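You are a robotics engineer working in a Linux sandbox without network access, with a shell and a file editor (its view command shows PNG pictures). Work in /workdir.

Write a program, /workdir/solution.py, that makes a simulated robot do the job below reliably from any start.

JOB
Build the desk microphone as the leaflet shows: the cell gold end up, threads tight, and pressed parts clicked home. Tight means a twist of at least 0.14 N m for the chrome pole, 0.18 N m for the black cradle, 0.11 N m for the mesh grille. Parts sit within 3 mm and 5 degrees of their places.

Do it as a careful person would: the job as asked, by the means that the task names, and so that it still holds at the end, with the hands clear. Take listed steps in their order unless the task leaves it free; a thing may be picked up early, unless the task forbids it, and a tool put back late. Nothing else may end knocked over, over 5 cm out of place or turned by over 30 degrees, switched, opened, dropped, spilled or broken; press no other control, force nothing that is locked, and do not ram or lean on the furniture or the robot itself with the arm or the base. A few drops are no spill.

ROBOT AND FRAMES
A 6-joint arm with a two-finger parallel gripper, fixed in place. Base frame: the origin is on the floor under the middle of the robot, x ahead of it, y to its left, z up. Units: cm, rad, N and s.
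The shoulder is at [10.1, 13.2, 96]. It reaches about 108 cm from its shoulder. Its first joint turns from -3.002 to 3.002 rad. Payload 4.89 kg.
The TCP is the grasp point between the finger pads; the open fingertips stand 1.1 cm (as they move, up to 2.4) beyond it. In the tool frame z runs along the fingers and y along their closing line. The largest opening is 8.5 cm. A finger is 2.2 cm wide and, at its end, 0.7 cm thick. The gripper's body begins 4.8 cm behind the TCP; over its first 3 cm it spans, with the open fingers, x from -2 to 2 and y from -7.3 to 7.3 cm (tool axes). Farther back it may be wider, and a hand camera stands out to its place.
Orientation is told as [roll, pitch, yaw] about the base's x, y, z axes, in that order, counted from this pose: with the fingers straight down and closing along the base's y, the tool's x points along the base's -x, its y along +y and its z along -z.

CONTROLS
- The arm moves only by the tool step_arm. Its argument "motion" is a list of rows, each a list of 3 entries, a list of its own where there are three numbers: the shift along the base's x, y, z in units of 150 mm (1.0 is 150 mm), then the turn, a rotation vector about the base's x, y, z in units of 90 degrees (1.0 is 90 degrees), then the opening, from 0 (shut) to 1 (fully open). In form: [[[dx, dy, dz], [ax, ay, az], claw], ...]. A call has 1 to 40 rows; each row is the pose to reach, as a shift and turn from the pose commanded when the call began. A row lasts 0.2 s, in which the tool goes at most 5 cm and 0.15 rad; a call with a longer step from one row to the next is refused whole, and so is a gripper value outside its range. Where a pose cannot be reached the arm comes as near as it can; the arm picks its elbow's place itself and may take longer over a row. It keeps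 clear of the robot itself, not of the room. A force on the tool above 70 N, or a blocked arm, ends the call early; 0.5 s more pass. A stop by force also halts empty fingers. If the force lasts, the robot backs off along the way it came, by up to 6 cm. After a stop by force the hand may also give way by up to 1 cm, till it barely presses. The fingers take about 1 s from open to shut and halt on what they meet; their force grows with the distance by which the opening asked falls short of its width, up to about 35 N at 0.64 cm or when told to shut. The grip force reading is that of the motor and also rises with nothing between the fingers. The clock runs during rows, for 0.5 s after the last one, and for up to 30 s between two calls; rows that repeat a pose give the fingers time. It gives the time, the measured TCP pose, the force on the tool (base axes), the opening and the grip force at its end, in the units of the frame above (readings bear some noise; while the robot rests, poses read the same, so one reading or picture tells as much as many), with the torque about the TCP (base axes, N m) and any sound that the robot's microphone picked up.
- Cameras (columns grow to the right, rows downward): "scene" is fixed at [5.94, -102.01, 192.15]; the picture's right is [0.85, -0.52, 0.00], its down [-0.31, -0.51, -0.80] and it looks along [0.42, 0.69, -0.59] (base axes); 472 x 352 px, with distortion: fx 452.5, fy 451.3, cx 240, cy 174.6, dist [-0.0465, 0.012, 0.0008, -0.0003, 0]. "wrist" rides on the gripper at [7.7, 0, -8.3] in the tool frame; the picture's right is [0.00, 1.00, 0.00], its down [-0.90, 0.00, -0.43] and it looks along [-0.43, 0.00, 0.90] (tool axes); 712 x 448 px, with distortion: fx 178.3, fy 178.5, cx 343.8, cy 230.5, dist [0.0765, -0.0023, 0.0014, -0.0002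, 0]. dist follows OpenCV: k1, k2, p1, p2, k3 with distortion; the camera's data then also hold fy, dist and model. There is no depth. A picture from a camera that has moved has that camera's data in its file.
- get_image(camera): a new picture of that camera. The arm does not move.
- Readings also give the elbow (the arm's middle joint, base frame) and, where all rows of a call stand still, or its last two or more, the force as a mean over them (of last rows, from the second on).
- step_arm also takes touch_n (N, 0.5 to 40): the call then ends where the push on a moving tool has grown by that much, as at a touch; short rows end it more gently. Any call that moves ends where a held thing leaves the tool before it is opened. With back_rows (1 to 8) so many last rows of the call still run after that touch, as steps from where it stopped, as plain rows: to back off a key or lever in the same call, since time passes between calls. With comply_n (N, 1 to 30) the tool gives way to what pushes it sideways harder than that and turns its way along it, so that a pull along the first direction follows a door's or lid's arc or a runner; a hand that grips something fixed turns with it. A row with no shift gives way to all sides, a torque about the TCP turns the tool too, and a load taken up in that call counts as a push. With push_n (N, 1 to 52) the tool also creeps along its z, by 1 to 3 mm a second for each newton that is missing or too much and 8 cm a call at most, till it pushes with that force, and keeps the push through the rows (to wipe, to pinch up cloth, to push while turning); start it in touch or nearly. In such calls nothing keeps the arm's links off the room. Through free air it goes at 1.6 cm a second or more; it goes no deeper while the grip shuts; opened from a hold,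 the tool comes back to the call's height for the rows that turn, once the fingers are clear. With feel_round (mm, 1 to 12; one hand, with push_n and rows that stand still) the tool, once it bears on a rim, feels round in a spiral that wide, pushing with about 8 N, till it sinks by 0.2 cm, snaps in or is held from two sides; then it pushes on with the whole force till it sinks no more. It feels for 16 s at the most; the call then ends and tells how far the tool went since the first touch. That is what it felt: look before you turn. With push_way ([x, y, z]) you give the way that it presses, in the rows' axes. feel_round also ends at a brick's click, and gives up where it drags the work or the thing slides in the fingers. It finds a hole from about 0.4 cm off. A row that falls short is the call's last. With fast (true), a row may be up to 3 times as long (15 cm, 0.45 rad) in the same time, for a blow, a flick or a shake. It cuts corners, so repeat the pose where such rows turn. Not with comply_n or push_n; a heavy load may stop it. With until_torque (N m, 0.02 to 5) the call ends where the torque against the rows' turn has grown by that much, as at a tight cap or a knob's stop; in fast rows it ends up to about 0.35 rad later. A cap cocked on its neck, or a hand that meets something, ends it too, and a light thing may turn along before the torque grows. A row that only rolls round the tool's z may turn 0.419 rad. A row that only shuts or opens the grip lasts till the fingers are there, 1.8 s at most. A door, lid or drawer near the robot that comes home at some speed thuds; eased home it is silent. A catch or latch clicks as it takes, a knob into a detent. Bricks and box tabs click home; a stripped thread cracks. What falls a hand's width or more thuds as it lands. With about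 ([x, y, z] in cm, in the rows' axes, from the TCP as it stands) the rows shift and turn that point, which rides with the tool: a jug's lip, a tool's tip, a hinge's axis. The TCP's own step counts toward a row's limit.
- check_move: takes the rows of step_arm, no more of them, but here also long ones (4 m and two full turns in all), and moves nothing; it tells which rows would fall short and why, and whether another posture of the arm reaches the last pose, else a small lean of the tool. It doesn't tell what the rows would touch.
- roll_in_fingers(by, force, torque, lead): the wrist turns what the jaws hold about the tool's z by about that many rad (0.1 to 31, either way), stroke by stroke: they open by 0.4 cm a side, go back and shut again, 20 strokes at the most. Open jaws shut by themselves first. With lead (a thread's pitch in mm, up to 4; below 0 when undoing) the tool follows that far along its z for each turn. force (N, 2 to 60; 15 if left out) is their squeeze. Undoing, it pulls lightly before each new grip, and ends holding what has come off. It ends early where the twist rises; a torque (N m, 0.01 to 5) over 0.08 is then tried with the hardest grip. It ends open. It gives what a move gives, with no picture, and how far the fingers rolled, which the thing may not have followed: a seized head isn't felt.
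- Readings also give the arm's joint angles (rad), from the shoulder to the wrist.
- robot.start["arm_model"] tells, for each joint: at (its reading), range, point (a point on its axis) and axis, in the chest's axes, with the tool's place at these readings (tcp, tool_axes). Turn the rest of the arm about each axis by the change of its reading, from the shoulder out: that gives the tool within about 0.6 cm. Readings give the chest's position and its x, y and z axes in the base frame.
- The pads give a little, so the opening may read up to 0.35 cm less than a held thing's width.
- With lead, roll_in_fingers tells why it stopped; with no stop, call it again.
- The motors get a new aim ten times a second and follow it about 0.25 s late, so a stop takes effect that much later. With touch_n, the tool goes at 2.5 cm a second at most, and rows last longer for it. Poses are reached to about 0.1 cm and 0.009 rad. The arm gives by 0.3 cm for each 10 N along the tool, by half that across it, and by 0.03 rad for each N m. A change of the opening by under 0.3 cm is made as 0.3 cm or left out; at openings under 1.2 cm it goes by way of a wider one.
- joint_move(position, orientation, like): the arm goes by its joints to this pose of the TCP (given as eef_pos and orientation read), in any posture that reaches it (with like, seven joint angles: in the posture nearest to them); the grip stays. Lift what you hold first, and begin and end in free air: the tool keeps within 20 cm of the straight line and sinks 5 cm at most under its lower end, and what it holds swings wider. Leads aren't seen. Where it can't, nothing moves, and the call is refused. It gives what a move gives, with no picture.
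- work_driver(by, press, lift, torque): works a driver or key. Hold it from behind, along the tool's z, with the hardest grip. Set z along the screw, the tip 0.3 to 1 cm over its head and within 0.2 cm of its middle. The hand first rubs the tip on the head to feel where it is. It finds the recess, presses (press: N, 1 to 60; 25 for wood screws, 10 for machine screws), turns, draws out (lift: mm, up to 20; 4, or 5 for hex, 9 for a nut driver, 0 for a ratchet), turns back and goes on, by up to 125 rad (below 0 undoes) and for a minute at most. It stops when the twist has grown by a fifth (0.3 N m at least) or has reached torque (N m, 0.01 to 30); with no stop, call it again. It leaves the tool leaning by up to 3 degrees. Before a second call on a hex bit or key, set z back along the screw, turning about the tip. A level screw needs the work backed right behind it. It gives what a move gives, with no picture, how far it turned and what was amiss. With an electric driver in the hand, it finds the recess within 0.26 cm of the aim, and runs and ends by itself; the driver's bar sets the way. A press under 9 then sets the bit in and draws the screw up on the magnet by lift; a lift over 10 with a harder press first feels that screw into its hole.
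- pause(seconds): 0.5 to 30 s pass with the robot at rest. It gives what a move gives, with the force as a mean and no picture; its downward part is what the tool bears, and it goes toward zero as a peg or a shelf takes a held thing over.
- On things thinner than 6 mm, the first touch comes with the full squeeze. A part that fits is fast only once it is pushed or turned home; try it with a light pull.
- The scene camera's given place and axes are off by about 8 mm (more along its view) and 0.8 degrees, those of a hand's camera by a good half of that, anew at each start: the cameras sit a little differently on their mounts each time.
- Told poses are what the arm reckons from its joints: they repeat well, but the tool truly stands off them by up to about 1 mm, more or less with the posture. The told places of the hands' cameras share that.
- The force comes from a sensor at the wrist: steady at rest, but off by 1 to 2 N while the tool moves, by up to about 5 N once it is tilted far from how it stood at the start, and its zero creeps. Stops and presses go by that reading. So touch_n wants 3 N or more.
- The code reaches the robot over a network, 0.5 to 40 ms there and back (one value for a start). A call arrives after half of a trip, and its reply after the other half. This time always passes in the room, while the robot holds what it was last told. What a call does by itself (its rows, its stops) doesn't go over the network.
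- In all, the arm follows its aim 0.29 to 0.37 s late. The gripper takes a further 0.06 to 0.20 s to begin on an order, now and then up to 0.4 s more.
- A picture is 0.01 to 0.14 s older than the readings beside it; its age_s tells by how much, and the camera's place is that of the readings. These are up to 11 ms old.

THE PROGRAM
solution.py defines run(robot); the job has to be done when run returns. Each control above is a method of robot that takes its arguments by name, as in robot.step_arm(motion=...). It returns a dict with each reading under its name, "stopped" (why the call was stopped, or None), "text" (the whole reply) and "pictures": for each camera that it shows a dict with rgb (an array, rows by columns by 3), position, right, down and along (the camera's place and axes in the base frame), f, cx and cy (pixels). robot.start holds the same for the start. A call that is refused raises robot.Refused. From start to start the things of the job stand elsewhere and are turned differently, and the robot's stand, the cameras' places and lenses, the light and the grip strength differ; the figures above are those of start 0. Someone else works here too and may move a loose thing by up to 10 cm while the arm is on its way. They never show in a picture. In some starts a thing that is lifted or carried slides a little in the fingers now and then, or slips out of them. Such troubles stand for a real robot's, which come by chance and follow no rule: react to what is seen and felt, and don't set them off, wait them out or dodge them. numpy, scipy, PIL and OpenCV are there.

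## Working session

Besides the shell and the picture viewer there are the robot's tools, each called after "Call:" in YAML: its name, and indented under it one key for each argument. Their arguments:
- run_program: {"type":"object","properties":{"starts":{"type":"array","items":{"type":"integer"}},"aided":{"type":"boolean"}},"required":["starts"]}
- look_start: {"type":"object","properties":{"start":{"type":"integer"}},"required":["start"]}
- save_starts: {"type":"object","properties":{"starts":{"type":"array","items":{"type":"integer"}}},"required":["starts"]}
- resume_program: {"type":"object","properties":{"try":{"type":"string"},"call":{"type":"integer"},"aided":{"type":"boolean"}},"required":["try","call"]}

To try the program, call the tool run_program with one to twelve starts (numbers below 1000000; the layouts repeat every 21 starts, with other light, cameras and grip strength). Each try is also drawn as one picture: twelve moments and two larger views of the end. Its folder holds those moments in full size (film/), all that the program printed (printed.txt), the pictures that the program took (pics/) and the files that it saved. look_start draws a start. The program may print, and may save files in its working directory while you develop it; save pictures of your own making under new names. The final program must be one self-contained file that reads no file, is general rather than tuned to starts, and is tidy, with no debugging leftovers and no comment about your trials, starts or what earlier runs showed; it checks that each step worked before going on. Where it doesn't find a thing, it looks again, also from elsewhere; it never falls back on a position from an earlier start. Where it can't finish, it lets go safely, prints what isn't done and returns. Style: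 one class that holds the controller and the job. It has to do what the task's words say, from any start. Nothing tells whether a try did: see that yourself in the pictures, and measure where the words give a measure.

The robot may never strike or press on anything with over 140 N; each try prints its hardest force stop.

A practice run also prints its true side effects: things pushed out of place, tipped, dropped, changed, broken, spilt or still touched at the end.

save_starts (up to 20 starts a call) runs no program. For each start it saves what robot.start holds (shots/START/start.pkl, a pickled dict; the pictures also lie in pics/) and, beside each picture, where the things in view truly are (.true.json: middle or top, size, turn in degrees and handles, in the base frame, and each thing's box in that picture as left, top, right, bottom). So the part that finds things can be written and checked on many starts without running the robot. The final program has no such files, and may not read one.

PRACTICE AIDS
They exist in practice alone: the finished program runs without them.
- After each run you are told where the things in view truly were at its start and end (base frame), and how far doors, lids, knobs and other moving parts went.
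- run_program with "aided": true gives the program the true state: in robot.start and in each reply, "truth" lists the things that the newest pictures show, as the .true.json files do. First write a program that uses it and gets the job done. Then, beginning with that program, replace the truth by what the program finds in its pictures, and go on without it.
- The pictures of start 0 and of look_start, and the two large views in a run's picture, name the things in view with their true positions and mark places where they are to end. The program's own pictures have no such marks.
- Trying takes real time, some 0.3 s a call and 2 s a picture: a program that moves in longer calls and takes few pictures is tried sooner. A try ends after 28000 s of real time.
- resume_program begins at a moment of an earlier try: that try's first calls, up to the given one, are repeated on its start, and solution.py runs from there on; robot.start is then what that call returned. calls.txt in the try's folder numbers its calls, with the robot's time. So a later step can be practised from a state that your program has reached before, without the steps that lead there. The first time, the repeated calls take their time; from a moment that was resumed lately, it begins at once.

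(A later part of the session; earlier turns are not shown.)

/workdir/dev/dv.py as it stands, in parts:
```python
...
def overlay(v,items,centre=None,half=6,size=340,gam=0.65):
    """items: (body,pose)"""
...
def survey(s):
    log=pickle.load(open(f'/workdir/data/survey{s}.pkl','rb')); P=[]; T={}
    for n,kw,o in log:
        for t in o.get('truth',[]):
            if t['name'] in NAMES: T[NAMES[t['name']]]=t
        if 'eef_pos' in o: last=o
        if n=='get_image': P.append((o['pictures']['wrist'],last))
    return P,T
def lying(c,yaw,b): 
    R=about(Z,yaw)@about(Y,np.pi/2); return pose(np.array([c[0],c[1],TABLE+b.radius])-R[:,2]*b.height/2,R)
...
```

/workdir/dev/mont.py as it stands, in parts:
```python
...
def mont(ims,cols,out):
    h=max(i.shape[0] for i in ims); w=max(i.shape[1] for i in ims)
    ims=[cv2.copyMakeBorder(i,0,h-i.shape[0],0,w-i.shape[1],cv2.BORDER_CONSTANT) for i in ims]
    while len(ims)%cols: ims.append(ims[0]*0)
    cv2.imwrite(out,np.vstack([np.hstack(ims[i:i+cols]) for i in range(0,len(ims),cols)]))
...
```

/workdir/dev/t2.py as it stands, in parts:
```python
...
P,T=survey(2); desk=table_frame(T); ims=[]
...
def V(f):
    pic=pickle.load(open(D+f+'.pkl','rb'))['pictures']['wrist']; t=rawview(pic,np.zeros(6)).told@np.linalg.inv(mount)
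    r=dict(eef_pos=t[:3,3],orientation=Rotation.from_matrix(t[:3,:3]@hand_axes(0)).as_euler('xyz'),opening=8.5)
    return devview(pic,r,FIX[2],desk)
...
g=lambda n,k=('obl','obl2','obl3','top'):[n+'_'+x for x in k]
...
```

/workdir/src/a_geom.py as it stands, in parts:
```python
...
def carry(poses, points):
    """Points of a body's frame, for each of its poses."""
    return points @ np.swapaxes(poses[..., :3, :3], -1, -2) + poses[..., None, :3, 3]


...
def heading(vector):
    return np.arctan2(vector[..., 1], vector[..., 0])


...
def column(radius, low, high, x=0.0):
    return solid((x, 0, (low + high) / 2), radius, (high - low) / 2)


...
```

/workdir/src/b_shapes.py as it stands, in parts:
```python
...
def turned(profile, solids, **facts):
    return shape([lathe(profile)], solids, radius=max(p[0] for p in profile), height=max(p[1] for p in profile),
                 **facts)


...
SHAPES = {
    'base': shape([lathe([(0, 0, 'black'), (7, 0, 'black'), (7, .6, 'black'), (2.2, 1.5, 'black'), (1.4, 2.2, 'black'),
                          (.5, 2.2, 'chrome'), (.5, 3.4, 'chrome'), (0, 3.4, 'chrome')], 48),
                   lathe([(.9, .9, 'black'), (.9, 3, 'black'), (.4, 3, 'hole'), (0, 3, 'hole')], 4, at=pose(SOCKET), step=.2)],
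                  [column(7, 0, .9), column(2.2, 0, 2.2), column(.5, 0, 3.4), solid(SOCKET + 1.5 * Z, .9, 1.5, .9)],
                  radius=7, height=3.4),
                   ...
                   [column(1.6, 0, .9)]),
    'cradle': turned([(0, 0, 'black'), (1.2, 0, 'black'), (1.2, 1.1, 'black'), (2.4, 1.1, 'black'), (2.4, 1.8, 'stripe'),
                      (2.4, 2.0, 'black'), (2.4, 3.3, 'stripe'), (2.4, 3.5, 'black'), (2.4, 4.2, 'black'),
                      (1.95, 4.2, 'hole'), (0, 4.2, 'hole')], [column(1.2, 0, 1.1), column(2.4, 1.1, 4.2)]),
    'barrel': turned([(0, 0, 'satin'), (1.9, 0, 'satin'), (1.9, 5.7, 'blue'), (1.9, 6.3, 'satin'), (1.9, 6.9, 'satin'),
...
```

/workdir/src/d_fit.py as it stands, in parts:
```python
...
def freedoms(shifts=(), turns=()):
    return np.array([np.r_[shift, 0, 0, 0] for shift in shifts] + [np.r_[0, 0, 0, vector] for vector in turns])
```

```bash
cd /workdir; cat dev/exlib.py dev/kin.py dev/rec.py dev/ex3.py dev/calib.py dev/calib2.py dev/mont.py dev/lay.py; python dev/lay.py
```

```text
import numpy as np, pickle, time
from scipy.spatial.transform import Rotation as Rot
R0=np.diag([-1.,1,-1])
def ori2R(o): return Rot.from_euler('xyz',o).as_matrix()@R0
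def R2ori(R): return Rot.from_matrix(R@R0).as_euler('xyz')
def rv(v): return Rot.from_rotvec(np.array(v,float)).as_matrix()
CAMP=np.array([7.7,0,-8.2])
class Arm:
    def __init__(s,robot):
        s.r=robot; s.last=robot.start
        s.p=np.array(s.last['eef_pos'],float); s.R=ori2R(s.last['orientation']); s.g=min(1,s.last['opening']/8.5); s.n=0
    def rows(s,p,R,g,step=4.5,astep=0.14):
        d=np.array(p,float)-s.p; w=Rot.from_matrix(R@s.R.T).as_rotvec()
        n=max(1,int(np.ceil(max(np.linalg.norm(d)/step,np.linalg.norm(w)/astep))))
        return [[list(d*k/n/15),list(w*k/n/(np.pi/2)),g] for k in range(1,n+1)]
    def go(s,p=None,R=None,g=None,step=4.5,astep=0.14,hold=0,free=True,**kw):
        p=s.p if p is None else np.array(p,float); R=s.R if R is None else R; g=s.g if g is None else g
        if free and np.linalg.norm(p-s.p)>3: s.sync()
        rows=s.rows(p,R,g,step,astep)
        if len(rows)+hold>40:
            s.go((s.p+p)/2,rv(Rot.from_matrix(R@s.R.T).as_rotvec()/2)@s.R,g,step,astep,**kw)
            if s.last['stopped']: return s.last
            return s.go(p,R,g,step,astep,hold,free,**kw)
        if not kw and hold==0: hold=min(3,40-len(rows))
        rows+= [rows[-1]]*hold
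        s.last=s.r.step_arm(motion=rows,**kw); s.g=g
        if s.last['stopped'] or 'push_n' in kw or 'comply_n' in kw:
            s.sync()
        else: s.p=p; s.R=R
        e=np.linalg.norm(np.array(s.last['eef_pos'])-p)
        if e>0.3 and not s.last['stopped'] and 'push_n' not in kw: print('go',np.round(p,2),'err',round(e,2))
        return s.last
    def sync(s):
        s.p=np.array(s.last['eef_pos'],float); s.R=ori2R(s.last['orientation'])
    def pic(s,name,cam='wrist'):
        r=s.r.get_image(camera=cam)
        pickle.dump(r,open(f'{name}.pkl','wb'))
        return r
def tip(w): return 1.1+np.sqrt(5.75**2-(3.7-(8.5-w)/2)**2)-4.4
def down(yaw=0,pitch=0): return rv([0,0,np.radians(yaw)])@rv([0,-np.radians(pitch),0])@R0
def frame(x,z): return np.stack([x,np.cross(z,x),z],1)
UPV=np.array([0,0,1.])
def say(tag,r,full=False):
    known=('time_s','eef_pos','orientation','contact_force','wrist_torque','opening','grip_force','joint','elbow','chest')
    txt=' | '.join(l for l in r['text'].split('\n') if not l.startswith(known))
    print(tag,'t%.0f'%r['time_s'],r['eef_pos'],r['orientation'],'F',r['contact_force'],'T',r['wrist_torque'],'w',r['opening'],r['grip_force'],txt.replace('the force on the tool changed by as much as was asked; the commanded pose now lies on the row\'s line, as far along as the tool got','touch')); return
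    extra={k:v for k,v in r.items() if k not in('eef_pos','orientation','contact_force','wrist_torque','opening','grip_force','joint angles','elbow','chest position','chest axes','pictures','text','truth','time_s','joints allow a turn about the tool\'s z of') and v is not None}
    print(tag,'t%.0f'%r['time_s'],r['eef_pos'],'F',r['contact_force'],'T',r['wrist_torque'],'w',r['opening'],r['grip_force'],extra)
def grip(a,w):
    a.g=min(1,w/8.5); a.last=a.r.step_arm(motion=[[[0,0,0],[0,0,0],a.g]])
    if w>0: a.sync()
    return a.last
def tru(a,*names,cam='wrist'):
    r=a.r.get_image(camera=cam)
    for t in r.get('truth',[]):
        if any(n in t['name'] for n in names): print('   ',t['name'],t['centre'],'yaw',t['yaw'],'tilt',t['tilt'],t['foot_top_z'],{k:v for k,v in t.items() if k not in('name','centre','yaw','tilt','foot_top_z','size')})
    return r
def dirv(a): return np.array([np.cos(np.radians(a)),np.sin(np.radians(a)),0])
def where(a,name):
    r=a.r.get_image(camera='wrist')
    for t in r['truth']:
        if name in t['name']: print('   ',t['name'],t['centre'],t['yaw'],t['tilt'],t['foot_top_z']); return np.array(t['centre'])
import numpy as np
SH=np.array([6.,0,96.]); UP,FORE,SIDE,LINK,HAND=42.5,39.2,13.4,10.0,24.2
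def ik(p,R):
    p=np.atleast_2d(p); R=R.reshape(-1,3,3); z=R[:,:,2]
    W=p-HAND*z-SH
    rho=np.hypot(W[:,0],W[:,1])
    q1=np.arctan2(W[:,1],W[:,0])-np.arcsin(np.clip(SIDE/rho,-1,1))
    e=np.stack([np.cos(q1),np.sin(q1),0*q1],1); n=np.stack([-np.sin(q1),np.cos(q1),0*q1],1)
    u=np.cross(z,n); u/=np.linalg.norm(u,axis=1,keepdims=True)
    W1=W-LINK*u; a=(W1*e).sum(1); h=W1[:,2]; d=np.hypot(a,h)
    c=np.clip((d*d-UP**2-FORE**2)/(2*UP*FORE),-1,1); q3=np.arccos(c)
    q2=np.arctan2(a,h)-np.arctan2(FORE*np.sin(q3),UP+FORE*c)
    q4=q2+q3-np.arctan2((u*e).sum(1),u[:,2])+np.pi/2
    q5=np.arccos((z*n).sum(1))
    q6=np.arctan2((R[:,:,1]*u).sum(1),-(R[:,:,0]*u).sum(1))
    return np.stack([q1,q2,q3,q4,q5,q6],1),d
def fk(q):
    q=np.atleast_2d(q); q1,q2,q3,q4,q5,q6=[q[:,i,None] for i in range(6)]; up=np.array([0,0,1.])
    e=np.concatenate([np.cos(q1),np.sin(q1),0*q1],1); n=np.cross(up,e)
    d=lambda a: np.sin(a)*e+np.cos(a)*up
    u=d(q2+q3-q4+np.pi/2); z=np.cos(q5)*n+np.sin(q5)*np.cross(n,u); w=np.cross(z,u)
    p=SH+UP*d(q2)+FORE*d(q2+q3)+SIDE*n+LINK*u+HAND*z
    return p,np.stack([-np.sin(q6)*w-np.cos(q6)*u,np.sin(q6)*u-np.cos(q6)*w,z],2)
def goj(a,p,R):
    a.sync(); qa=ik(a.p,a.R)[0][0]; qb=ik(np.array(p,float),R)[0][0]; n=int(max(np.abs(qb-qa).sum()/0.12,np.linalg.norm(a.p-p)/3))+1
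    P,Rs=fk(qa+np.linspace(0,1,n+1)[1:,None]*(qb-qa))
    for i in range(0,n,18):
        rows=[[list((x-a.p)/15),list(Rot.from_matrix(M@a.R.T).as_rotvec()/(np.pi/2)),a.g] for x,M in zip(P[i:i+18],Rs[i:i+18])]
        a.last=a.r.step_arm(motion=rows+rows[-1:]*3); a.p=P[i:i+18][-1]; a.R=Rs[i:i+18][-1]
        if a.last['stopped']: print('goj',a.last['stopped'])
import pickle, time
class Rec:
    """dev only: logs every reply"""
    def __init__(s,r):
        s.r=r; s.start=r.start; s.Refused=r.Refused; s.log=[('start',{},r.start)]
    def __getattr__(s,n):
        f=getattr(s.r,n)
        def g(**kw):
            o=f(**kw); s.log.append((n,kw,o)); return o
        return g
    def save(s): pickle.dump(s.log,open('log.pkl','wb'))
def run(robot):
    robot=Rec(robot); a=Arm(robot)
    sc=robot.start['pictures']['scene']; aim=sc['position']+(83-sc['position'][2])/sc['along'][2]*sc['along']
    b=np.arctan2(aim[1],aim[0]-6)
    a.go([6+55*np.cos(b),55*np.sin(b),122],rv([0,0,b])@rv([0,-0.45,0])@R0,1)
    r=robot.get_image(camera='wrist')
    T={t['name']:t for t in r['truth']}
    def view(c,yaw,pitch,roll=0):
        R=Z@rv([0,0,np.radians(yaw)])@rv([0,-np.radians(pitch),0])@rv([np.radians(roll),0,0])@R0
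        cp=np.array([L[0],L[1],0])+Z@np.array(c,float); p=cp-R@CAMP
        while ik(p,R)[1][0]>80: p=p-np.array([p[0]-6,p[1],0])/np.hypot(p[0]-6,p[1])
        a.go(p,R); return robot.get_image(camera='wrist')
    B=np.array(T['round stand base']['centre']); yaw=np.arctan2(B[1],B[0]-6)-np.radians(9)
    if abs(yaw)<0.2: yaw=0
    Z=rv([0,0,yaw]); L=B+Z@[20,0,0]
    view((-48,6,108),0,45)
    view((-32,32,118),-10,15)
    view((-24,34,118),-70,0)
    view((-32,5,118),0,15)
    view((-32,-28,118),10,15)
    view((-24,-36,118),70,0)
    view((-26,-15,118),0,0)
    view((-26,22,114),0,-5)
    robot.save()
from vis import *
from scipy.optimize import least_squares
def seen(v,q): return (q[...,0]>12)&(q[...,0]<700)&(q[...,1]>6)&(q[...,1]<252)
def on_plane(v,px,z):
    d=rays(v,px); return v['at']+d*((z-v['at'][2])/d[:,2])[:,None]
def grain(v,G,res):
    q=project(v,G); L=sample(v['log'],q); ok=seen(v,q)&(((G-v['at'])@v['axes'][:,2])>5)
    ok&=np.linalg.norm(G-v['at'],axis=2)<1.75*(v['at'][2]-TABLE)
    if ok.sum()<100: return L[...,0]*0,ok
    ch=np.stack([L[...,0]-L[...,1],L[...,1]-L[...,2]],-1); ch=cv2.GaussianBlur(ch,(0,0),1.5)
    lum=L.mean(2); g=cv2.GaussianBlur(lum,(0,0),0.7)-cv2.GaussianBlur(lum,(0,0),3.0)
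    ok&=np.linalg.norm(ch-np.median(ch[ok],0),axis=2)<0.09
    ok&=np.abs(g)<0.14
    ok&=np.abs(lum-np.median(lum[ok]))<0.4
    ok=cv2.erode(ok.astype(np.uint8),np.ones((5,5),np.uint8))>0
    return np.where(ok,g,0).astype(np.float32),ok
def matches(V,o,Z,height,reach,res=0.2,half=12):
    G=grid(o,Z,-30,4,-50,50,res); G[...,2]=height
    M=[grain(v,G,res) for v in V]; out=[]; m=half+reach
    for r in range(m,G.shape[0]-m,half):
        for c in range(m,G.shape[1]-m,half):
            good=[k for k,(g,ok) in enumerate(M) if ok[r-half:r+half+1,c-half:c+half+1].mean()>0.9]
            for a in good:
                for b in good:
                    if b<=a: continue
                    S=cv2.matchTemplate(M[b][0][r-m:r+m+1,c-m:c+m+1],M[a][0][r-half:r+half+1,c-half:c+half+1],cv2.TM_CCOEFF_NORMED)
                    i,j=np.unravel_index(S.argmax(),S.shape)
                    if S[i,j]<0.55 or min(i,j)<1 or max(i,j)>=2*reach: continue
                    s=S[i-1:i+2,j-1:j+2].astype(float)
                    g=np.array([s[2,1]-s[0,1],s[1,2]-s[1,0]])/2
                    x=(s[2,2]+s[0,0]-s[0,2]-s[2,0])/4
                    H=-np.array([[s[2,1]+s[0,1]-2*s[1,1],x],[x,s[1,2]+s[1,0]-2*s[1,1]]])
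                    if np.linalg.eigvalsh(H)[0]<0.004: continue
                    d=np.array([i,j])-reach+np.linalg.solve(H,g)
                    Wt=np.linalg.cholesky(H/(1.05-S[i,j])).T@Z[:,:2].T[:,:2]
                    out.append((a,b,project(V[a],G[r,c]),project(V[b],G[r,c]-res*(Z[:,:2]@d)),Wt))
    return out
def calibrate(V,o,Z,free_h=False,verbose=False):
    fix=np.zeros(7)
    for reach in (9,3):
        for v in V: remount(v,fix)
        M=matches(V,o,Z,TABLE+fix[6],reach)
        a,b,pa,pb,W=[np.array(x) for x in zip(*M)]
        def local(k,p):
            d=np.zeros((len(k),3))
            for i,v in enumerate(V):
                if (k==i).any(): d[k==i]=rays(v,p[k==i])@v['axes']
            return d
        da,db=local(a,pa),local(b,pb)
        c=np.array([v['told'][0] for v in V]); C=np.array([v['told'][1] for v in V])
        def hit(k,d,f):
            at=c[k]+C[k]@f[:3]; r=np.einsum('nij,nj->ni',C[k],d@turn(f[3:6]).T)
            return (at+r*((TABLE+f[6]-at[:,2])/r[:,2])[:,None])[:,:2]
        prior=np.array([.5,.5,.5,.01,.01,.01,2 if free_h else 0.001])
        def res(f): return np.r_[np.einsum('nij,nj->ni',W,hit(a,da,f)-hit(b,db,f)).ravel()/0.03,f/prior*0.5]
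        sol=least_squares(res,fix,loss='soft_l1',x_scale=prior); sol=least_squares(res,sol.x,loss='cauchy',f_scale=1.5,x_scale=prior); fix=sol.x
        if verbose: print(len(M),np.median(np.abs(sol.fun)).round(2),np.round(fix[:3],3),np.degrees(fix[3:6]).round(2),fix[6].round(3))
    for v in V: remount(v,fix)
    return fix,len(M),np.median(np.abs(sol.fun))
if __name__=='__main__':
    import time
    np.set_printoptions(precision=2,suppress=True,linewidth=170)
    F={}
    for s in range(21):
        V,T=load_survey(s); o,Z=table_frame(T); t=time.time()
        f,n,r=calibrate(V[1:],o,Z); t=time.time()-t; F[s]=f
        g,_,_=calibrate(V[1:],o,Z,True)
        print(s,n,round(r,2),f[:3],np.degrees(f[3:6]),'| free h',g[:3]-f[:3],np.degrees(g[3:6]-f[3:6]),g[6].round(2),round(t,1))
    pickle.dump(F,open('/workdir/data/fix.pkl','wb'))
import sys; sys.path.insert(0,'dev')
from calib import *
from kin import *
from chk_fing import mount
def joint_axes(p,R):
    z=R[:,2]; W=p-HAND*z; q=ik(p,R)[0][0]
    e=np.array([np.cos(q[0]),np.sin(q[0]),0]); n=np.array([-np.sin(q[0]),np.cos(q[0]),0])
    u=np.cross(z,n); u/=np.linalg.norm(u); W1=W-LINK*u; E=SH+UP*(e*np.sin(q[1])+np.array([0,0,np.cos(q[1])]))
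    return [(SH,n),(E,n),(W1,n),(W,u)]
np.set_printoptions(precision=2,suppress=True,linewidth=190)
F=pickle.load(open('data/fix.pkl','rb'))
for s in (0,2,4,10,11,12,17,18,20):
    V,T=load_survey(s); o,Z=table_frame(T); V=V[1:]; fix=F[s]
    for v in V: remount(v,fix)
    M=matches(V,o,Z,TABLE+fix[6],3); a,b,pa,pb,W=[np.array(x) for x in zip(*M)]
    def local(k,p):
        d=np.zeros((len(k),3))
        for i,v in enumerate(V):
            if (k==i).any(): d[k==i]=rays(v,p[k==i])@v['axes']
        return d/d[:,2:]
    da,db=local(a,pa),local(b,pb)
    c=np.array([v['told'][0] for v in V]); C=np.array([v['told'][1] for v in V]); mp,mC=mount(s)
    J=[joint_axes(c[i]-C[i]@mC.T@mp,C[i]@mC.T) for i in range(len(V))]
    def poses(f):
        cc=[];CC=[]
        for i in range(len(V)):
            w=sum(f[7+j]*J[i][j][1] for j in range(4)); t=sum(f[7+j]*np.cross(J[i][j][1],c[i]-J[i][j][0]) for j in range(4))
            cc.append(c[i]+t+C[i]@f[:3]); CC.append(turn(w)@C[i]@turn(f[3:6]))
        return np.array(cc),np.array(CC)
    def hit(k,d,f,P):
        d=d.copy(); r2=(d[:,:2]**2).sum(1,keepdims=True); d[:,:2]=d[:,:2]*(1+f[11]+f[14]*r2)+f[12:14]
        at=P[0][k]; r=np.einsum('nij,nj->ni',P[1][k],d)
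        return (at+r*((TABLE+f[6]-at[:,2])/r[:,2])[:,None])[:,:2]
    prior=np.array([1,1,1,.02,.02,.02,1,.002,.002,.002,.002,.02,.02,.02,.02])
    for nm,idx in (('base',range(7)),('joints',range(11)),('f',list(range(7))+[11]),('lens',list(range(7))+[11,12,13,14]),('all',range(15))):
        idx=list(idx)
        def full(x): f=np.zeros(15); f[idx]=x; return f
        def res(x):
            f=full(x); P=poses(f); r=np.einsum('nij,nj->ni',W,hit(a,da,f,P)-hit(b,db,f,P)).ravel()/0.03
            return np.r_[np.sign(r)*1.5*np.sqrt(np.log1p((r/1.5)**2)),f/prior]
        sol=least_squares(res,np.r_[fix,np.zeros(8)][idx],x_scale=prior[idx]); f=full(sol.x)
        print(s,nm.ljust(6),np.median(np.abs(sol.fun)).round(2),int(sol.cost),f[:3],np.degrees(f[3:6]),'h',f[6].round(2),f[7:11]*1e3,f[11:]*100)
import sys,cv2,numpy as np,pickle
def L(f):
    if f.endswith('.pkl'): return np.ascontiguousarray(pickle.load(open(f,'rb'))['pictures']['wrist']['rgb'][:,:,::-1])
    return cv2.imread(f)
def mont(ims,cols,out):
    h=max(i.shape[0] for i in ims); w=max(i.shape[1] for i in ims)
    ims=[cv2.copyMakeBorder(i,0,h-i.shape[0],0,w-i.shape[1],cv2.BORDER_CONSTANT) for i in ims]
    while len(ims)%cols: ims.append(ims[0]*0)
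    cv2.imwrite(out,np.vstack([np.hstack(ims[i:i+cols]) for i in range(0,len(ims),cols)]))
def crop(im,c,w,h,z,gam=1,rot=True):
    x,y=int(c[0]-w/2),int(c[1]-h/2)
    im=cv2.getRectSubPix(im,(w,h),(float(c[0]),float(c[1])))
    im=cv2.resize(im,None,fx=z,fy=z,interpolation=cv2.INTER_CUBIC)
    if gam!=1: im=(255*(im/255.)**gam).astype(np.uint8)
    return cv2.rotate(im,cv2.ROTATE_180) if rot else im
import sys; sys.path.insert(0,'dev')
from vis import *
short={'round stand base':'base','chrome pole':'pole','red damping ring':'ring','black cradle':'crad','green cell':'cell','gold topped capsule':'caps','mesh grille':'gril','pop shield':'shld','oak parts block':'blok'}
for s in range(21):
    V,T=load_survey(s)
    if s==0:
        for k,t in T.items(): print(t)
    out=[]
    for k,t in T.items():
        n=short.get(k,'barr' if 'barrel' in k else None)
        if n: out.append((n,'%s %.0f,%.0f,%.1f'%(n,*t['centre'])+('/%.0f'%t['yaw'] if n in('base','blok') else '')))
    print(s,' | '.join(x for _,x in sorted(out)))
{'name': 'round stand base', 'centre': [78.6, 12.9, 81.7], 'size': [14.0, 14.0, 3.4], 'yaw': -103.0, 'tilt': 0, 'foot_top_z': [80.0, 83.4]}
{'name': 'red damping ring', 'centre': [70.6, -0.2, 80.4], 'size': [3.2, 3.2, 0.9], 'yaw': 167.0, 'tilt': 0, 'foot_top_z': [80.0, 80.9]}
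{'name': 'green cell', 'centre': [84.7, -0.9, 82.5], 'size': [1.4, 1.4, 5.0], 'yaw': -77.0, 'tilt': 0, 'foot_top_z': [80.0, 85.0]}
{'name': 'chrome pole', 'centre': [89.2, -16.2, 81.1], 'size': [2.2, 2.2, 7.9], 'yaw': 122.0, 'tilt': 90, 'foot_top_z': [80.0, 82.2]}
{'name': 'black cradle', 'centre': [81.7, 26.4, 82.1], 'size': [4.8, 4.8, 4.2], 'yaw': 34.0, 'tilt': 0, 'foot_top_z': [80.0, 84.2]}
{'name': 'microphone barrel', 'centre': [85.1, 41.7, 81.9], 'size': [3.8, 3.8, 8.6], 'yaw': -100.0, 'tilt': 90, 'foot_top_z': [80.0, 83.8]}
{'name': 'gold topped capsule', 'centre': [73.6, 25.5, 81.5], 'size': [2.8, 2.8, 3.0], 'yaw': 141.0, 'tilt': 0, 'foot_top_z': [80.0, 83.0]}
{'name': 'mesh grille', 'centre': [74.4, 49.1, 82.1], 'size': [4.3, 4.3, 5.3], 'yaw': 155.0, 'tilt': 90, 'foot_top_z': [80.0, 84.3]}
{'name': 'pop shield', 'centre': [76.3, -9.8, 92.1], 'size': [1.6, 8.0, 22.7], 'yaw': 1.0, 'tilt': 0, 'foot_top_z': [80.8, 103.5]}
{'name': 'oak parts block', 'centre': [76.3, -4.6, 81.1], 'size': [15.0, 4.4, 2.2], 'yaw': -89.0, 'tilt': 0, 'foot_top_z': [80.0, 82.2]}
{'name': 'pencil', 'centre': [102.8, -11.5, 88.9], 'size': [17.2, 0.8, 0.8], 'yaw': 150.0, 'tilt': 96, 'foot_top_z': [80.3, 97.5]}
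{'name': 'leaflet', 'centre': [99.9, 19.3, 93.3], 'size': [42.0, 19.3, 26.5], 'yaw': -89.0, 'tilt': 0, 'foot_top_z': [80.0, 106.5]}
{'name': 'fern', 'centre': [93.0, 58.0, 91.9], 'size': [23.5, 23.5, 23.8], 'yaw': -90.0, 'tilt': 0, 'foot_top_z': [80.0, 103.8]}
{'name': 'pen', 'centre': [102.5, -8.6, 87.5], 'size': [14.2, 1.2, 1.0], 'yaw': -152.0, 'tilt': 91, 'foot_top_z': [80.3, 94.6]}
{'name': 'marker pen', 'centre': [100.3, -8.3, 87.1], 'size': [13.5, 2.0, 1.8], 'yaw': 17.0, 'tilt': 90, 'foot_top_z': [80.4, 93.9]}
0 barr 85,42,81.9 | base 79,13,81.7/-103 | blok 76,-5,81.1/-89 | caps 74,26,81.5 | cell 85,-1,82.5 | crad 82,26,82.1 | gril 74,49,82.1 | pole 89,-16,81.1 | ring 71,-0,80.4 | shld 76,-10,92.1
1 barr 86,32,81.9 | base 83,10,81.7/174 | blok 83,-14,81.1/-90 | caps 79,22,81.5 | cell 79,-24,82.5 | crad 88,22,82.1 | gril 79,40,82.1 | pole 92,-16,81.1 | ring 80,-2,80.4 | shld 83,-19,92.1
2 barr 75,32,81.9 | base 80,6,81.7/-87 | blok 76,-17,81.1/-90 | caps 73,24,81.5 | cell 70,-19,82.5 | crad 84,29,82.1 | gril 84,19,82.1 | pole 91,-27,81.1 | ring 91,-16,80.4 | shld 77,-23,92.1
3 barr 79,39,81.9 | base 79,16,81.7/-97 | blok 78,-12,81.1/-89 | caps 72,37,81.5 | cell 72,3,82.5 | crad 74,29,82.1 | gril 82,29,82.1 | pole 83,2,81.1 | ring 88,-8,80.4 | shld 78,-17,92.1
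4 barr 80,29,84.3 | base 85,17,81.7/-87 | blok 79,-11,81.1/-91 | caps 83,35,81.5 | cell 83,0,82.5 | crad 89,33,82.1 | gril 80,43,82.1 | pole 91,3,81.1 | ring 77,3,80.4 | shld 79,-16,92.1
5 barr 86,42,81.9 | base 83,17,81.7/11 | blok 82,-4,81.1/-89 | caps 76,41,81.5 | cell 77,5,82.5 | crad 79,33,82.1 | gril 88,32,82.1 | pole 75,-5,81.1 | ring 88,4,80.4 | shld 82,-9,92.1
6 barr 78,51,81.9 | base 80,21,81.7/-95 | blok 78,-4,81.1/-86 | caps 79,43,81.5 | cell 84,-12,82.5 | crad 86,44,82.1 | gril 82,35,82.1 | pole 73,9,81.1 | ring 88,-4,80.4 | shld 79,-10,92.1
7 barr 93,37,81.9 | base 88,12,81.7/-82 | blok 86,-10,81.1/-97 | caps 84,38,81.5 | cell 91,-14,82.5 | crad 83,25,82.1 | gril 91,29,82.6 | pole 99,-11,81.1 | ring 95,-24,80.4 | shld 85,-16,92.1
8 barr 85,29,81.9 | base 80,3,81.7/-96 | blok 79,-23,81.1/-95 | caps 85,15,81.5 | cell 87,-8,82.5 | crad 75,23,82.1 | gril 75,36,82.1 | pole 80,-10,81.1 | ring 72,-12,80.4 | shld 79,-28,92.1
9 barr 86,41,81.9 | base 84,10,81.7/-99 | blok 85,-8,81.1/-94 | caps 86,23,81.5 | cell 80,-19,82.5 | crad 82,49,82.1 | gril 87,32,82.1 | pole 79,-10,81.1 | ring 92,-12,80.4 | shld 85,-13,92.1
10 barr 80,41,81.9 | base 82,15,81.7/67 | blok 83,-12,81.1/-92 | caps 86,39,81.5 | cell 102,-19,82.5 | crad 76,-1,82.1 | gril 88,29,82.1 | pole 75,-8,81.1 | ring 94,-7,80.4 | shld 83,-17,92.1
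11 barr 70,41,81.9 | base 78,11,81.7/14 | blok 78,-12,81.1/-91 | caps 73,32,81.5 | cell 79,-2,82.5 | crad 75,24,82.1 | gril 82,33,82.1 | pole 72,-10,81.1 | ring 85,-10,80.4 | shld 78,-18,92.1
12 barr 81,35,81.9 | base 79,10,81.7/-77 | blok 74,-18,81.1/-90 | caps 70,22,81.5 | cell 75,-7,82.5 | crad 73,44,82.1 | gril 80,26,82.1 | pole 85,-8,81.1 | ring 73,31,80.4 | shld 74,-23,92.1
13 barr 83,44,81.9 | base 80,16,81.7/-91 | blok 75,-4,81.1/-107 | caps 74,48,81.5 | cell 83,-3,82.5 | crad 73,38,82.1 | gril 80,35,82.6 | pole 82,7,81.1 | ring 88,-7,80.4 | shld 74,-9,92.1
14 barr 80,42,81.9 | base 83,8,81.7/-94 | blok 79,-18,81.1/-97 | caps 82,25,81.5 | cell 82,-6,82.5 | crad 85,33,82.1 | gril 90,22,82.1 | pole 84,-6,81.1 | ring 91,-7,80.5 | shld 79,-23,92.1
15 barr 81,35,81.9 | base 81,6,81.7/-90 | blok 74,-12,81.1/-84 | caps 74,17,81.5 | cell 92,-19,82.5 | crad 79,26,82.1 | gril 83,18,82.1 | pole 88,-20,81.1 | ring 83,-8,80.4 | shld 74,-17,92.1
16 barr 93,25,84.3 | base 89,6,81.7/-100 | blok 84,-21,81.1/-94 | caps 87,30,81.5 | cell 80,-8,82.5 | crad 82,20,82.1 | gril 91,18,82.6 | pole 91,-14,81.1 | ring 91,-26,80.4 | shld 84,-26,92.1
17 barr 35,83,81.9 | base 48,64,81.7/-54 | blok 65,49,81.1/-29 | caps 28,73,81.5 | cell 73,54,82.5 | crad 40,75,82.1 | gril 24,83,82.1 | pole 61,37,81.1 | ring 56,47,80.4 | shld 69,47,92.1
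18 barr 84,43,81.9 | base 89,13,81.7/-154 | blok 88,-8,81.1/-90 | caps 83,34,81.5 | cell 95,-11,82.5 | crad 84,26,82.1 | gril 94,28,82.6 | pole 95,-2,81.1 | ring 82,0,80.4 | shld 88,-14,92.1
19 barr 83,42,81.9 | base 90,11,81.7/-79 | blok 88,-14,81.1/-81 | caps 89,35,81.5 | cell 95,-16,82.5 | crad 84,26,82.1 | gril 92,29,82.1 | pole 88,-3,81.1 | ring 95,-7,80.4 | shld 89,-19,92.1
20 barr 76,38,81.9 | base 80,17,81.7/-87 | blok 79,-1,81.1/-89 | caps 72,48,81.5 | cell 74,-12,82.5 | crad 76,28,82.1 | gril 84,30,82.1 | pole 78,-20,81.1 | ring 88,-10,80.4 | shld 79,-6,92.1
```

View /workdir/start0/pics/000_scene.png

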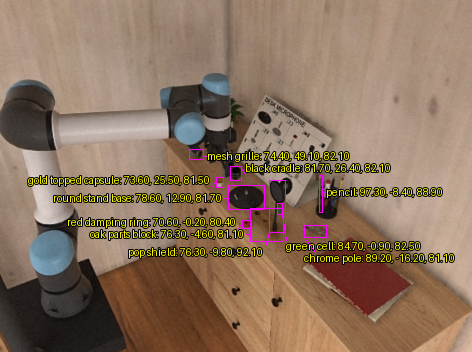

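```bash
cd /workdir/dev; cat > t3.py <<'E'
from dv import *
s=int(sys.argv[1]); P,T=survey(s)
mont([np.ascontiguousarray(p['rgb'][:,:,::-1]) for p,r in P][:6],2,'/workdir/pics/m.png')
E
python t3.py 14; cat t2.py; cat ../dev/vis.py
```

```text
from dv import *
P,T=survey(2); desk=table_frame(T); ims=[]
D='/workdir/runs/005_start2/'
mount=np.linalg.inv(tool_of(P[1][1]))@rawview(P[1][0],np.zeros(6)).told
def V(f):
    pic=pickle.load(open(D+f+'.pkl','rb'))['pictures']['wrist']; t=rawview(pic,np.zeros(6)).told@np.linalg.inv(mount)
    r=dict(eef_pos=t[:3,3],orientation=Rotation.from_matrix(t[:3,:3]@hand_axes(0)).as_euler('xyz'),opening=8.5)
    return devview(pic,r,FIX[2],desk)
st=lambda n: pose([*T[n]['centre'][:2],80],about(Z,T[n]['yaw']*DEGREE))
g=lambda n,k=('obl','obl2','obl3','top'):[n+'_'+x for x in k]
if __name__=='__main__':
  for n,fs,h,at in(('cradle',g('cradle'),3.5,st('cradle')),('capsule',g('capsule'),2.7,st('capsule')),('barrel',g('barrel'),5.5,lying(T['barrel']['centre'],float(sys.argv[1])*DEGREE,SHAPES['barrel'])),('grille',g('grille'),4,lying(T['grille']['centre'],float(sys.argv[2])*DEGREE,SHAPES['grille']))):
    vs=[V(f) for f in fs]; t=time.time(); f=fit(vs,SHAPES[n],at,freedoms(.15*np.eye(3),[.1*Z]),count=400,rounds=14)
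    print(n,time.time()-t,f.at[:3,3]-at[:3,3],heading(f.at[:3,2])/DEGREE,f.lines)
    for v in vs: ims.append(overlay(v,[(SHAPES[n],f.at)],half=h))
  mont(ims,4,'/workdir/pics/a.png')
import numpy as np, cv2, pickle
from scipy.spatial.transform import Rotation
TABLE=80.0
def turn(v): return Rotation.from_rotvec(np.asarray(v,float)).as_matrix()
def make_view(pic):
    rgb=pic['rgb'].astype(np.float32)
    return dict(pic=pic,log=np.log(rgb+4.0),told=(np.asarray(pic['position'],float),np.stack([pic['right'],pic['down'],pic['along']],1).astype(float)),
                at=np.asarray(pic['position'],float),axes=np.stack([pic['right'],pic['down'],pic['along']],1).astype(float))
def remount(v,fix):
    c,C=v['told']; v['at']=c+C@fix[:3]; v['axes']=C@turn(fix[3:6])
def project(v,P):
    q=(np.asarray(P,float)-v['at'])@v['axes']; pic=v['pic']
    z=np.maximum(q[...,2],1e-3); x=np.clip(q[...,0]/z,-3,3); y=np.clip(q[...,1]/z,-3,3)
    k1,k2,p1,p2,k3=pic['dist']; r2=x*x+y*y; s=1+r2*(k1+r2*(k2+r2*k3))
    u=x*s+2*p1*x*y+p2*(r2+2*x*x); w=y*s+p1*(r2+2*y*y)+2*p2*x*y
    return np.stack([pic['f']*u+pic['cx'],pic['fy']*w+pic['cy']],-1)
def rays(v,px):
    pic=v['pic']; K=np.array([[pic['f'],0,pic['cx']],[0,pic['fy'],pic['cy']],[0,0,1]])
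    n=cv2.undistortPointsIter(np.asarray(px,float).reshape(-1,1,2),K,np.asarray(pic['dist'],float),None,None,(3,40,1e-8)).reshape(-1,2)
    d=np.c_[n,np.ones(len(n))]@v['axes'].T
    return d/np.linalg.norm(d,axis=1,keepdims=True)
def sample(im,px,border=cv2.BORDER_REPLICATE):
    q=np.asarray(px,np.float32); sh=q.shape[:-1]; q=q.reshape(-1,2); n=len(q)
    pad=(-n)%1024; q=np.r_[q,np.zeros((pad,2),np.float32)].reshape(-1,1024,2)
    o=cv2.remap(im,q,None,cv2.INTER_LINEAR,borderMode=border)
    return o.reshape((-1,)+im.shape[2:])[:n].reshape(sh+im.shape[2:])
def load_survey(s):
    log=pickle.load(open(f'/workdir/data/survey{s}.pkl','rb')); V=[]; T={}
    for n,kw,o in log:
        for t in o.get('truth',[]): T[t['name']]=t
        if n=='get_image': V.append(make_view(o['pictures']['wrist']))
    return V,T
def table_frame(T):
    f=T['fern']; Z=turn([0,0,np.radians(f['yaw']+90)]); o=np.array(f['centre'])+Z@[6.2,-40,0]; o[2]=TABLE
    return o,Z
def grid(o,Z,x0,x1,y0,y1,res,z=0):
    xs=np.arange(x1,x0,-res); ys=np.arange(y1,y0,-res)
    return o+xs[:,None,None]*Z[:,0]+ys[None,:,None]*Z[:,1]+[0,0,z]
```

View /workdir/pics/m.png

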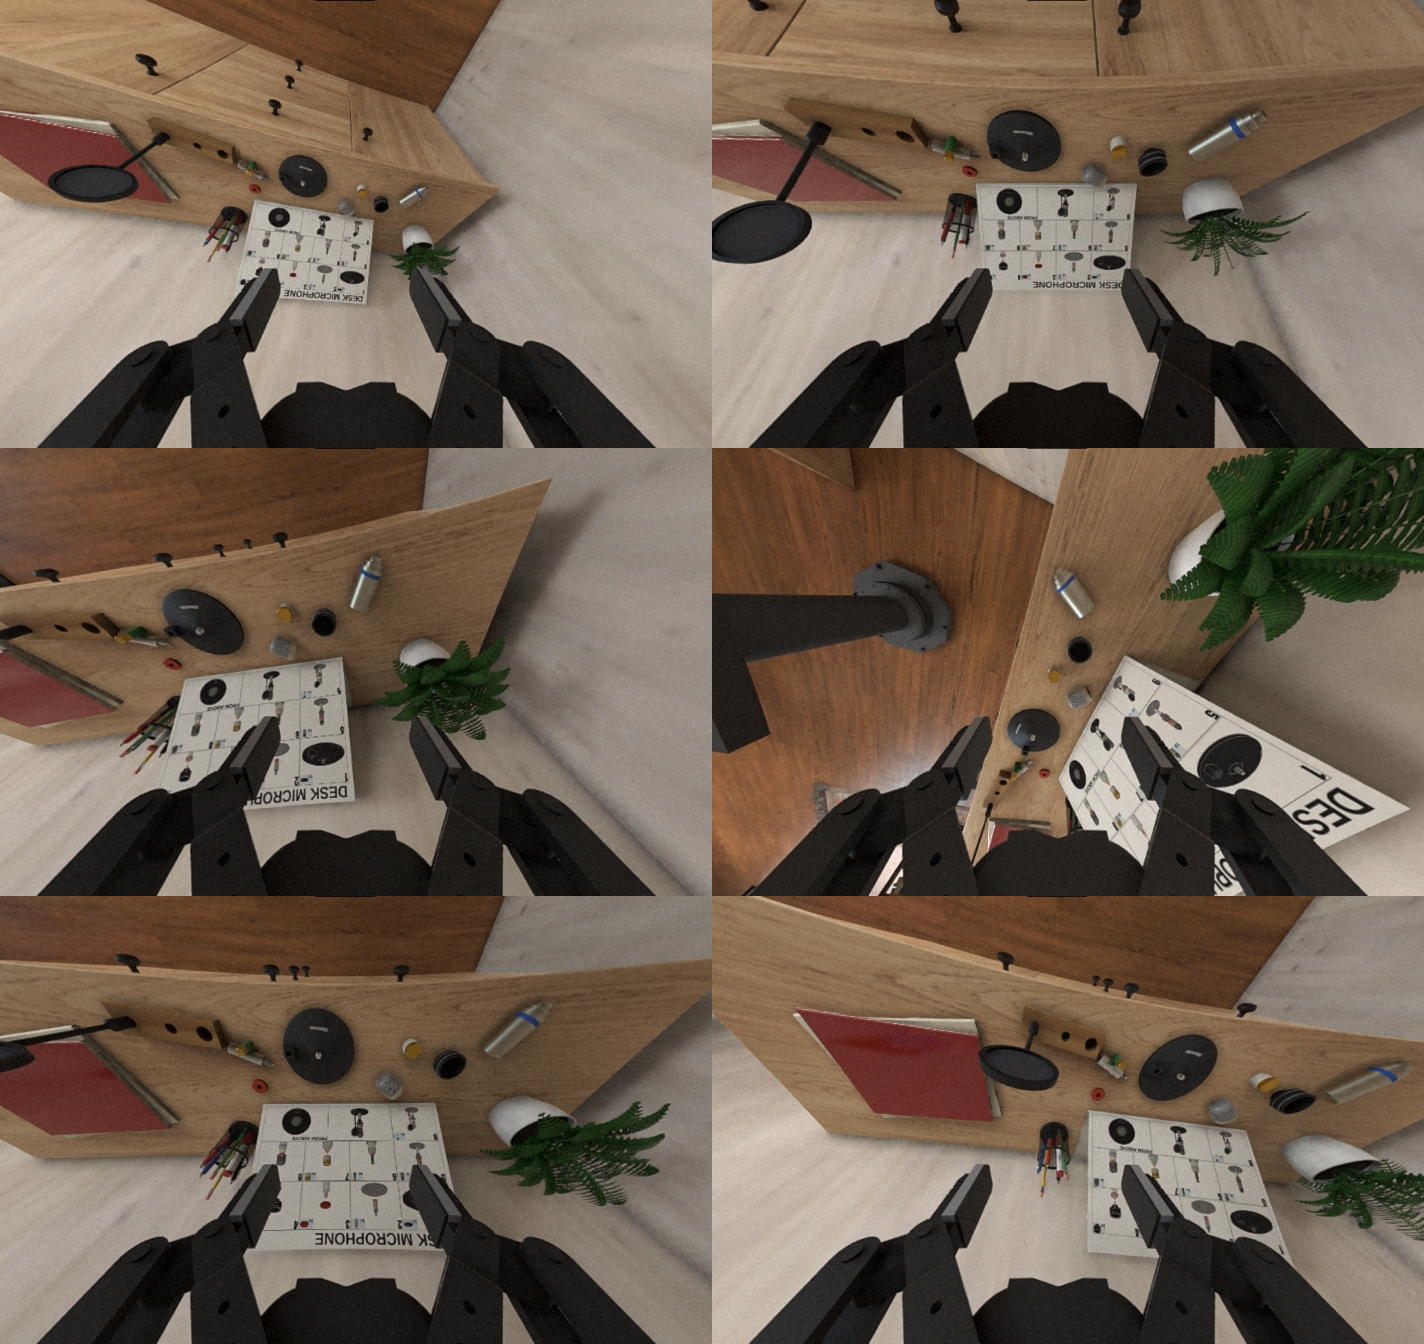

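```bash
cd /workdir; python - <<'E'
import re
p='src/b_shapes.py'; s=open(p).read()
s=s.replace("""turned([(0, 0, 'black'), (1.2, 0, 'black'), (1.2, 1.1, 'black'), (2.4, 1.1, 'black'), (2.4, 1.8, 'stripe'),
                      (2.4, 2.0, 'black'), (2.4, 3.3, 'stripe'), (2.4, 3.5, 'black'), (2.4, 4.2, 'black'),
                      (1.95, 4.2, 'hole'), (0, 4.2, 'hole')], [column(1.2, 0, 1.1), column(2.4, 1.1, 4.2)])""",
"""turned([(0, 0, 'black'), (1.2, 0, 'black'), (1.2, 1.3, 'black'), (2.4, 1.3, 'black'), (2.4, 2.0, 'stripe'),
                      (2.4, 2.2, 'black'), (2.4, 3.3, 'stripe'), (2.4, 3.5, 'black'), (2.4, 4.2, 'black'),
                      (2.05, 4.2, 'hole'), (0, 4.2, 'hole')], [column(1.2, 0, 1.3), column(2.4, 1.3, 4.2)])""")
open(p,'w').write(s)
E
ls runs/005_start2/*.pkl | xargs -n1 basename | tr '\n' ' '; cd dev; cat > t4.py <<'E'
from t2 import *
ims=[]
for n,fs,h in(('grille',g('grille'),4),('pole',g('pole'),5.5),('barrel',g('barrel'),5.5)):
    vs=[V(f) for f in fs]; best=None
    for d in range(0,360,20):
        at=lying(T[n]['centre'],d*DEGREE,SHAPES[n]); at[2,3]-=.25
        f=fit(vs,SHAPES[n],at,freedoms(.2*np.eye(3),[.2*Z]),count=200,rounds=8)
        if best is None or f.score>best.score: best=f
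    f=fit(vs,SHAPES[n],best.at,freedoms(.05*np.eye(3),[.03*Z]),count=400,rounds=12)
    print(n,carry(f.at,np.array([[0,0,SHAPES[n].height/2]]))-T[n]['centre'],heading(f.at[:3,2])/DEGREE,T[n]['yaw'],f.lines)
    for v in vs: ims.append(overlay(v,[(SHAPES[n],f.at)],half=h))
mont(ims,4,'/workdir/pics/a.png')
E
python t4.py
```

```text
barrel_obl.pkl barrel_obl2.pkl barrel_obl3.pkl barrel_top.pkl barrel_top2.pkl base_-60.pkl base_0.pkl base_60.pkl base_side.pkl base_side2.pkl block.pkl capsule_obl.pkl capsule_obl2.pkl capsule_obl3.pkl capsule_top.pkl capsule_top2.pkl cell_obl.pkl cradle_obl.pkl cradle_obl2.pkl cradle_obl3.pkl cradle_top.pkl cradle_top2.pkl grille_obl.pkl grille_obl2.pkl grille_obl3.pkl grille_top.pkl grille_top2.pkl over.pkl pole.pkl ring.pkl shield.pkl shield2.pkl shield3.pkl shield4.pkl grille [[ 0.25  0.23 -0.29]] 35.020341087283455 -109.0 0.3455708784605515Traceback (most recent call last):
  File "/workdir/dev/t4.py", line 4, in <module>
    vs=[V(f) for f in fs]; best=None
        ~^^^
  File "/workdir/dev/t2.py", line 6, in V
    pic=pickle.load(open(D+f+'.pkl','rb'))['pictures']['wrist']; t=rawview(pic,np.zeros(6)).told@np.linalg.inv(mount)
                    ~~~~^^^^^^^^^^^^^^^^^
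FileNotFoundError: [Errno 2] No such file or directory: '/workdir/runs/005_start2/pole_obl.pkl'
```

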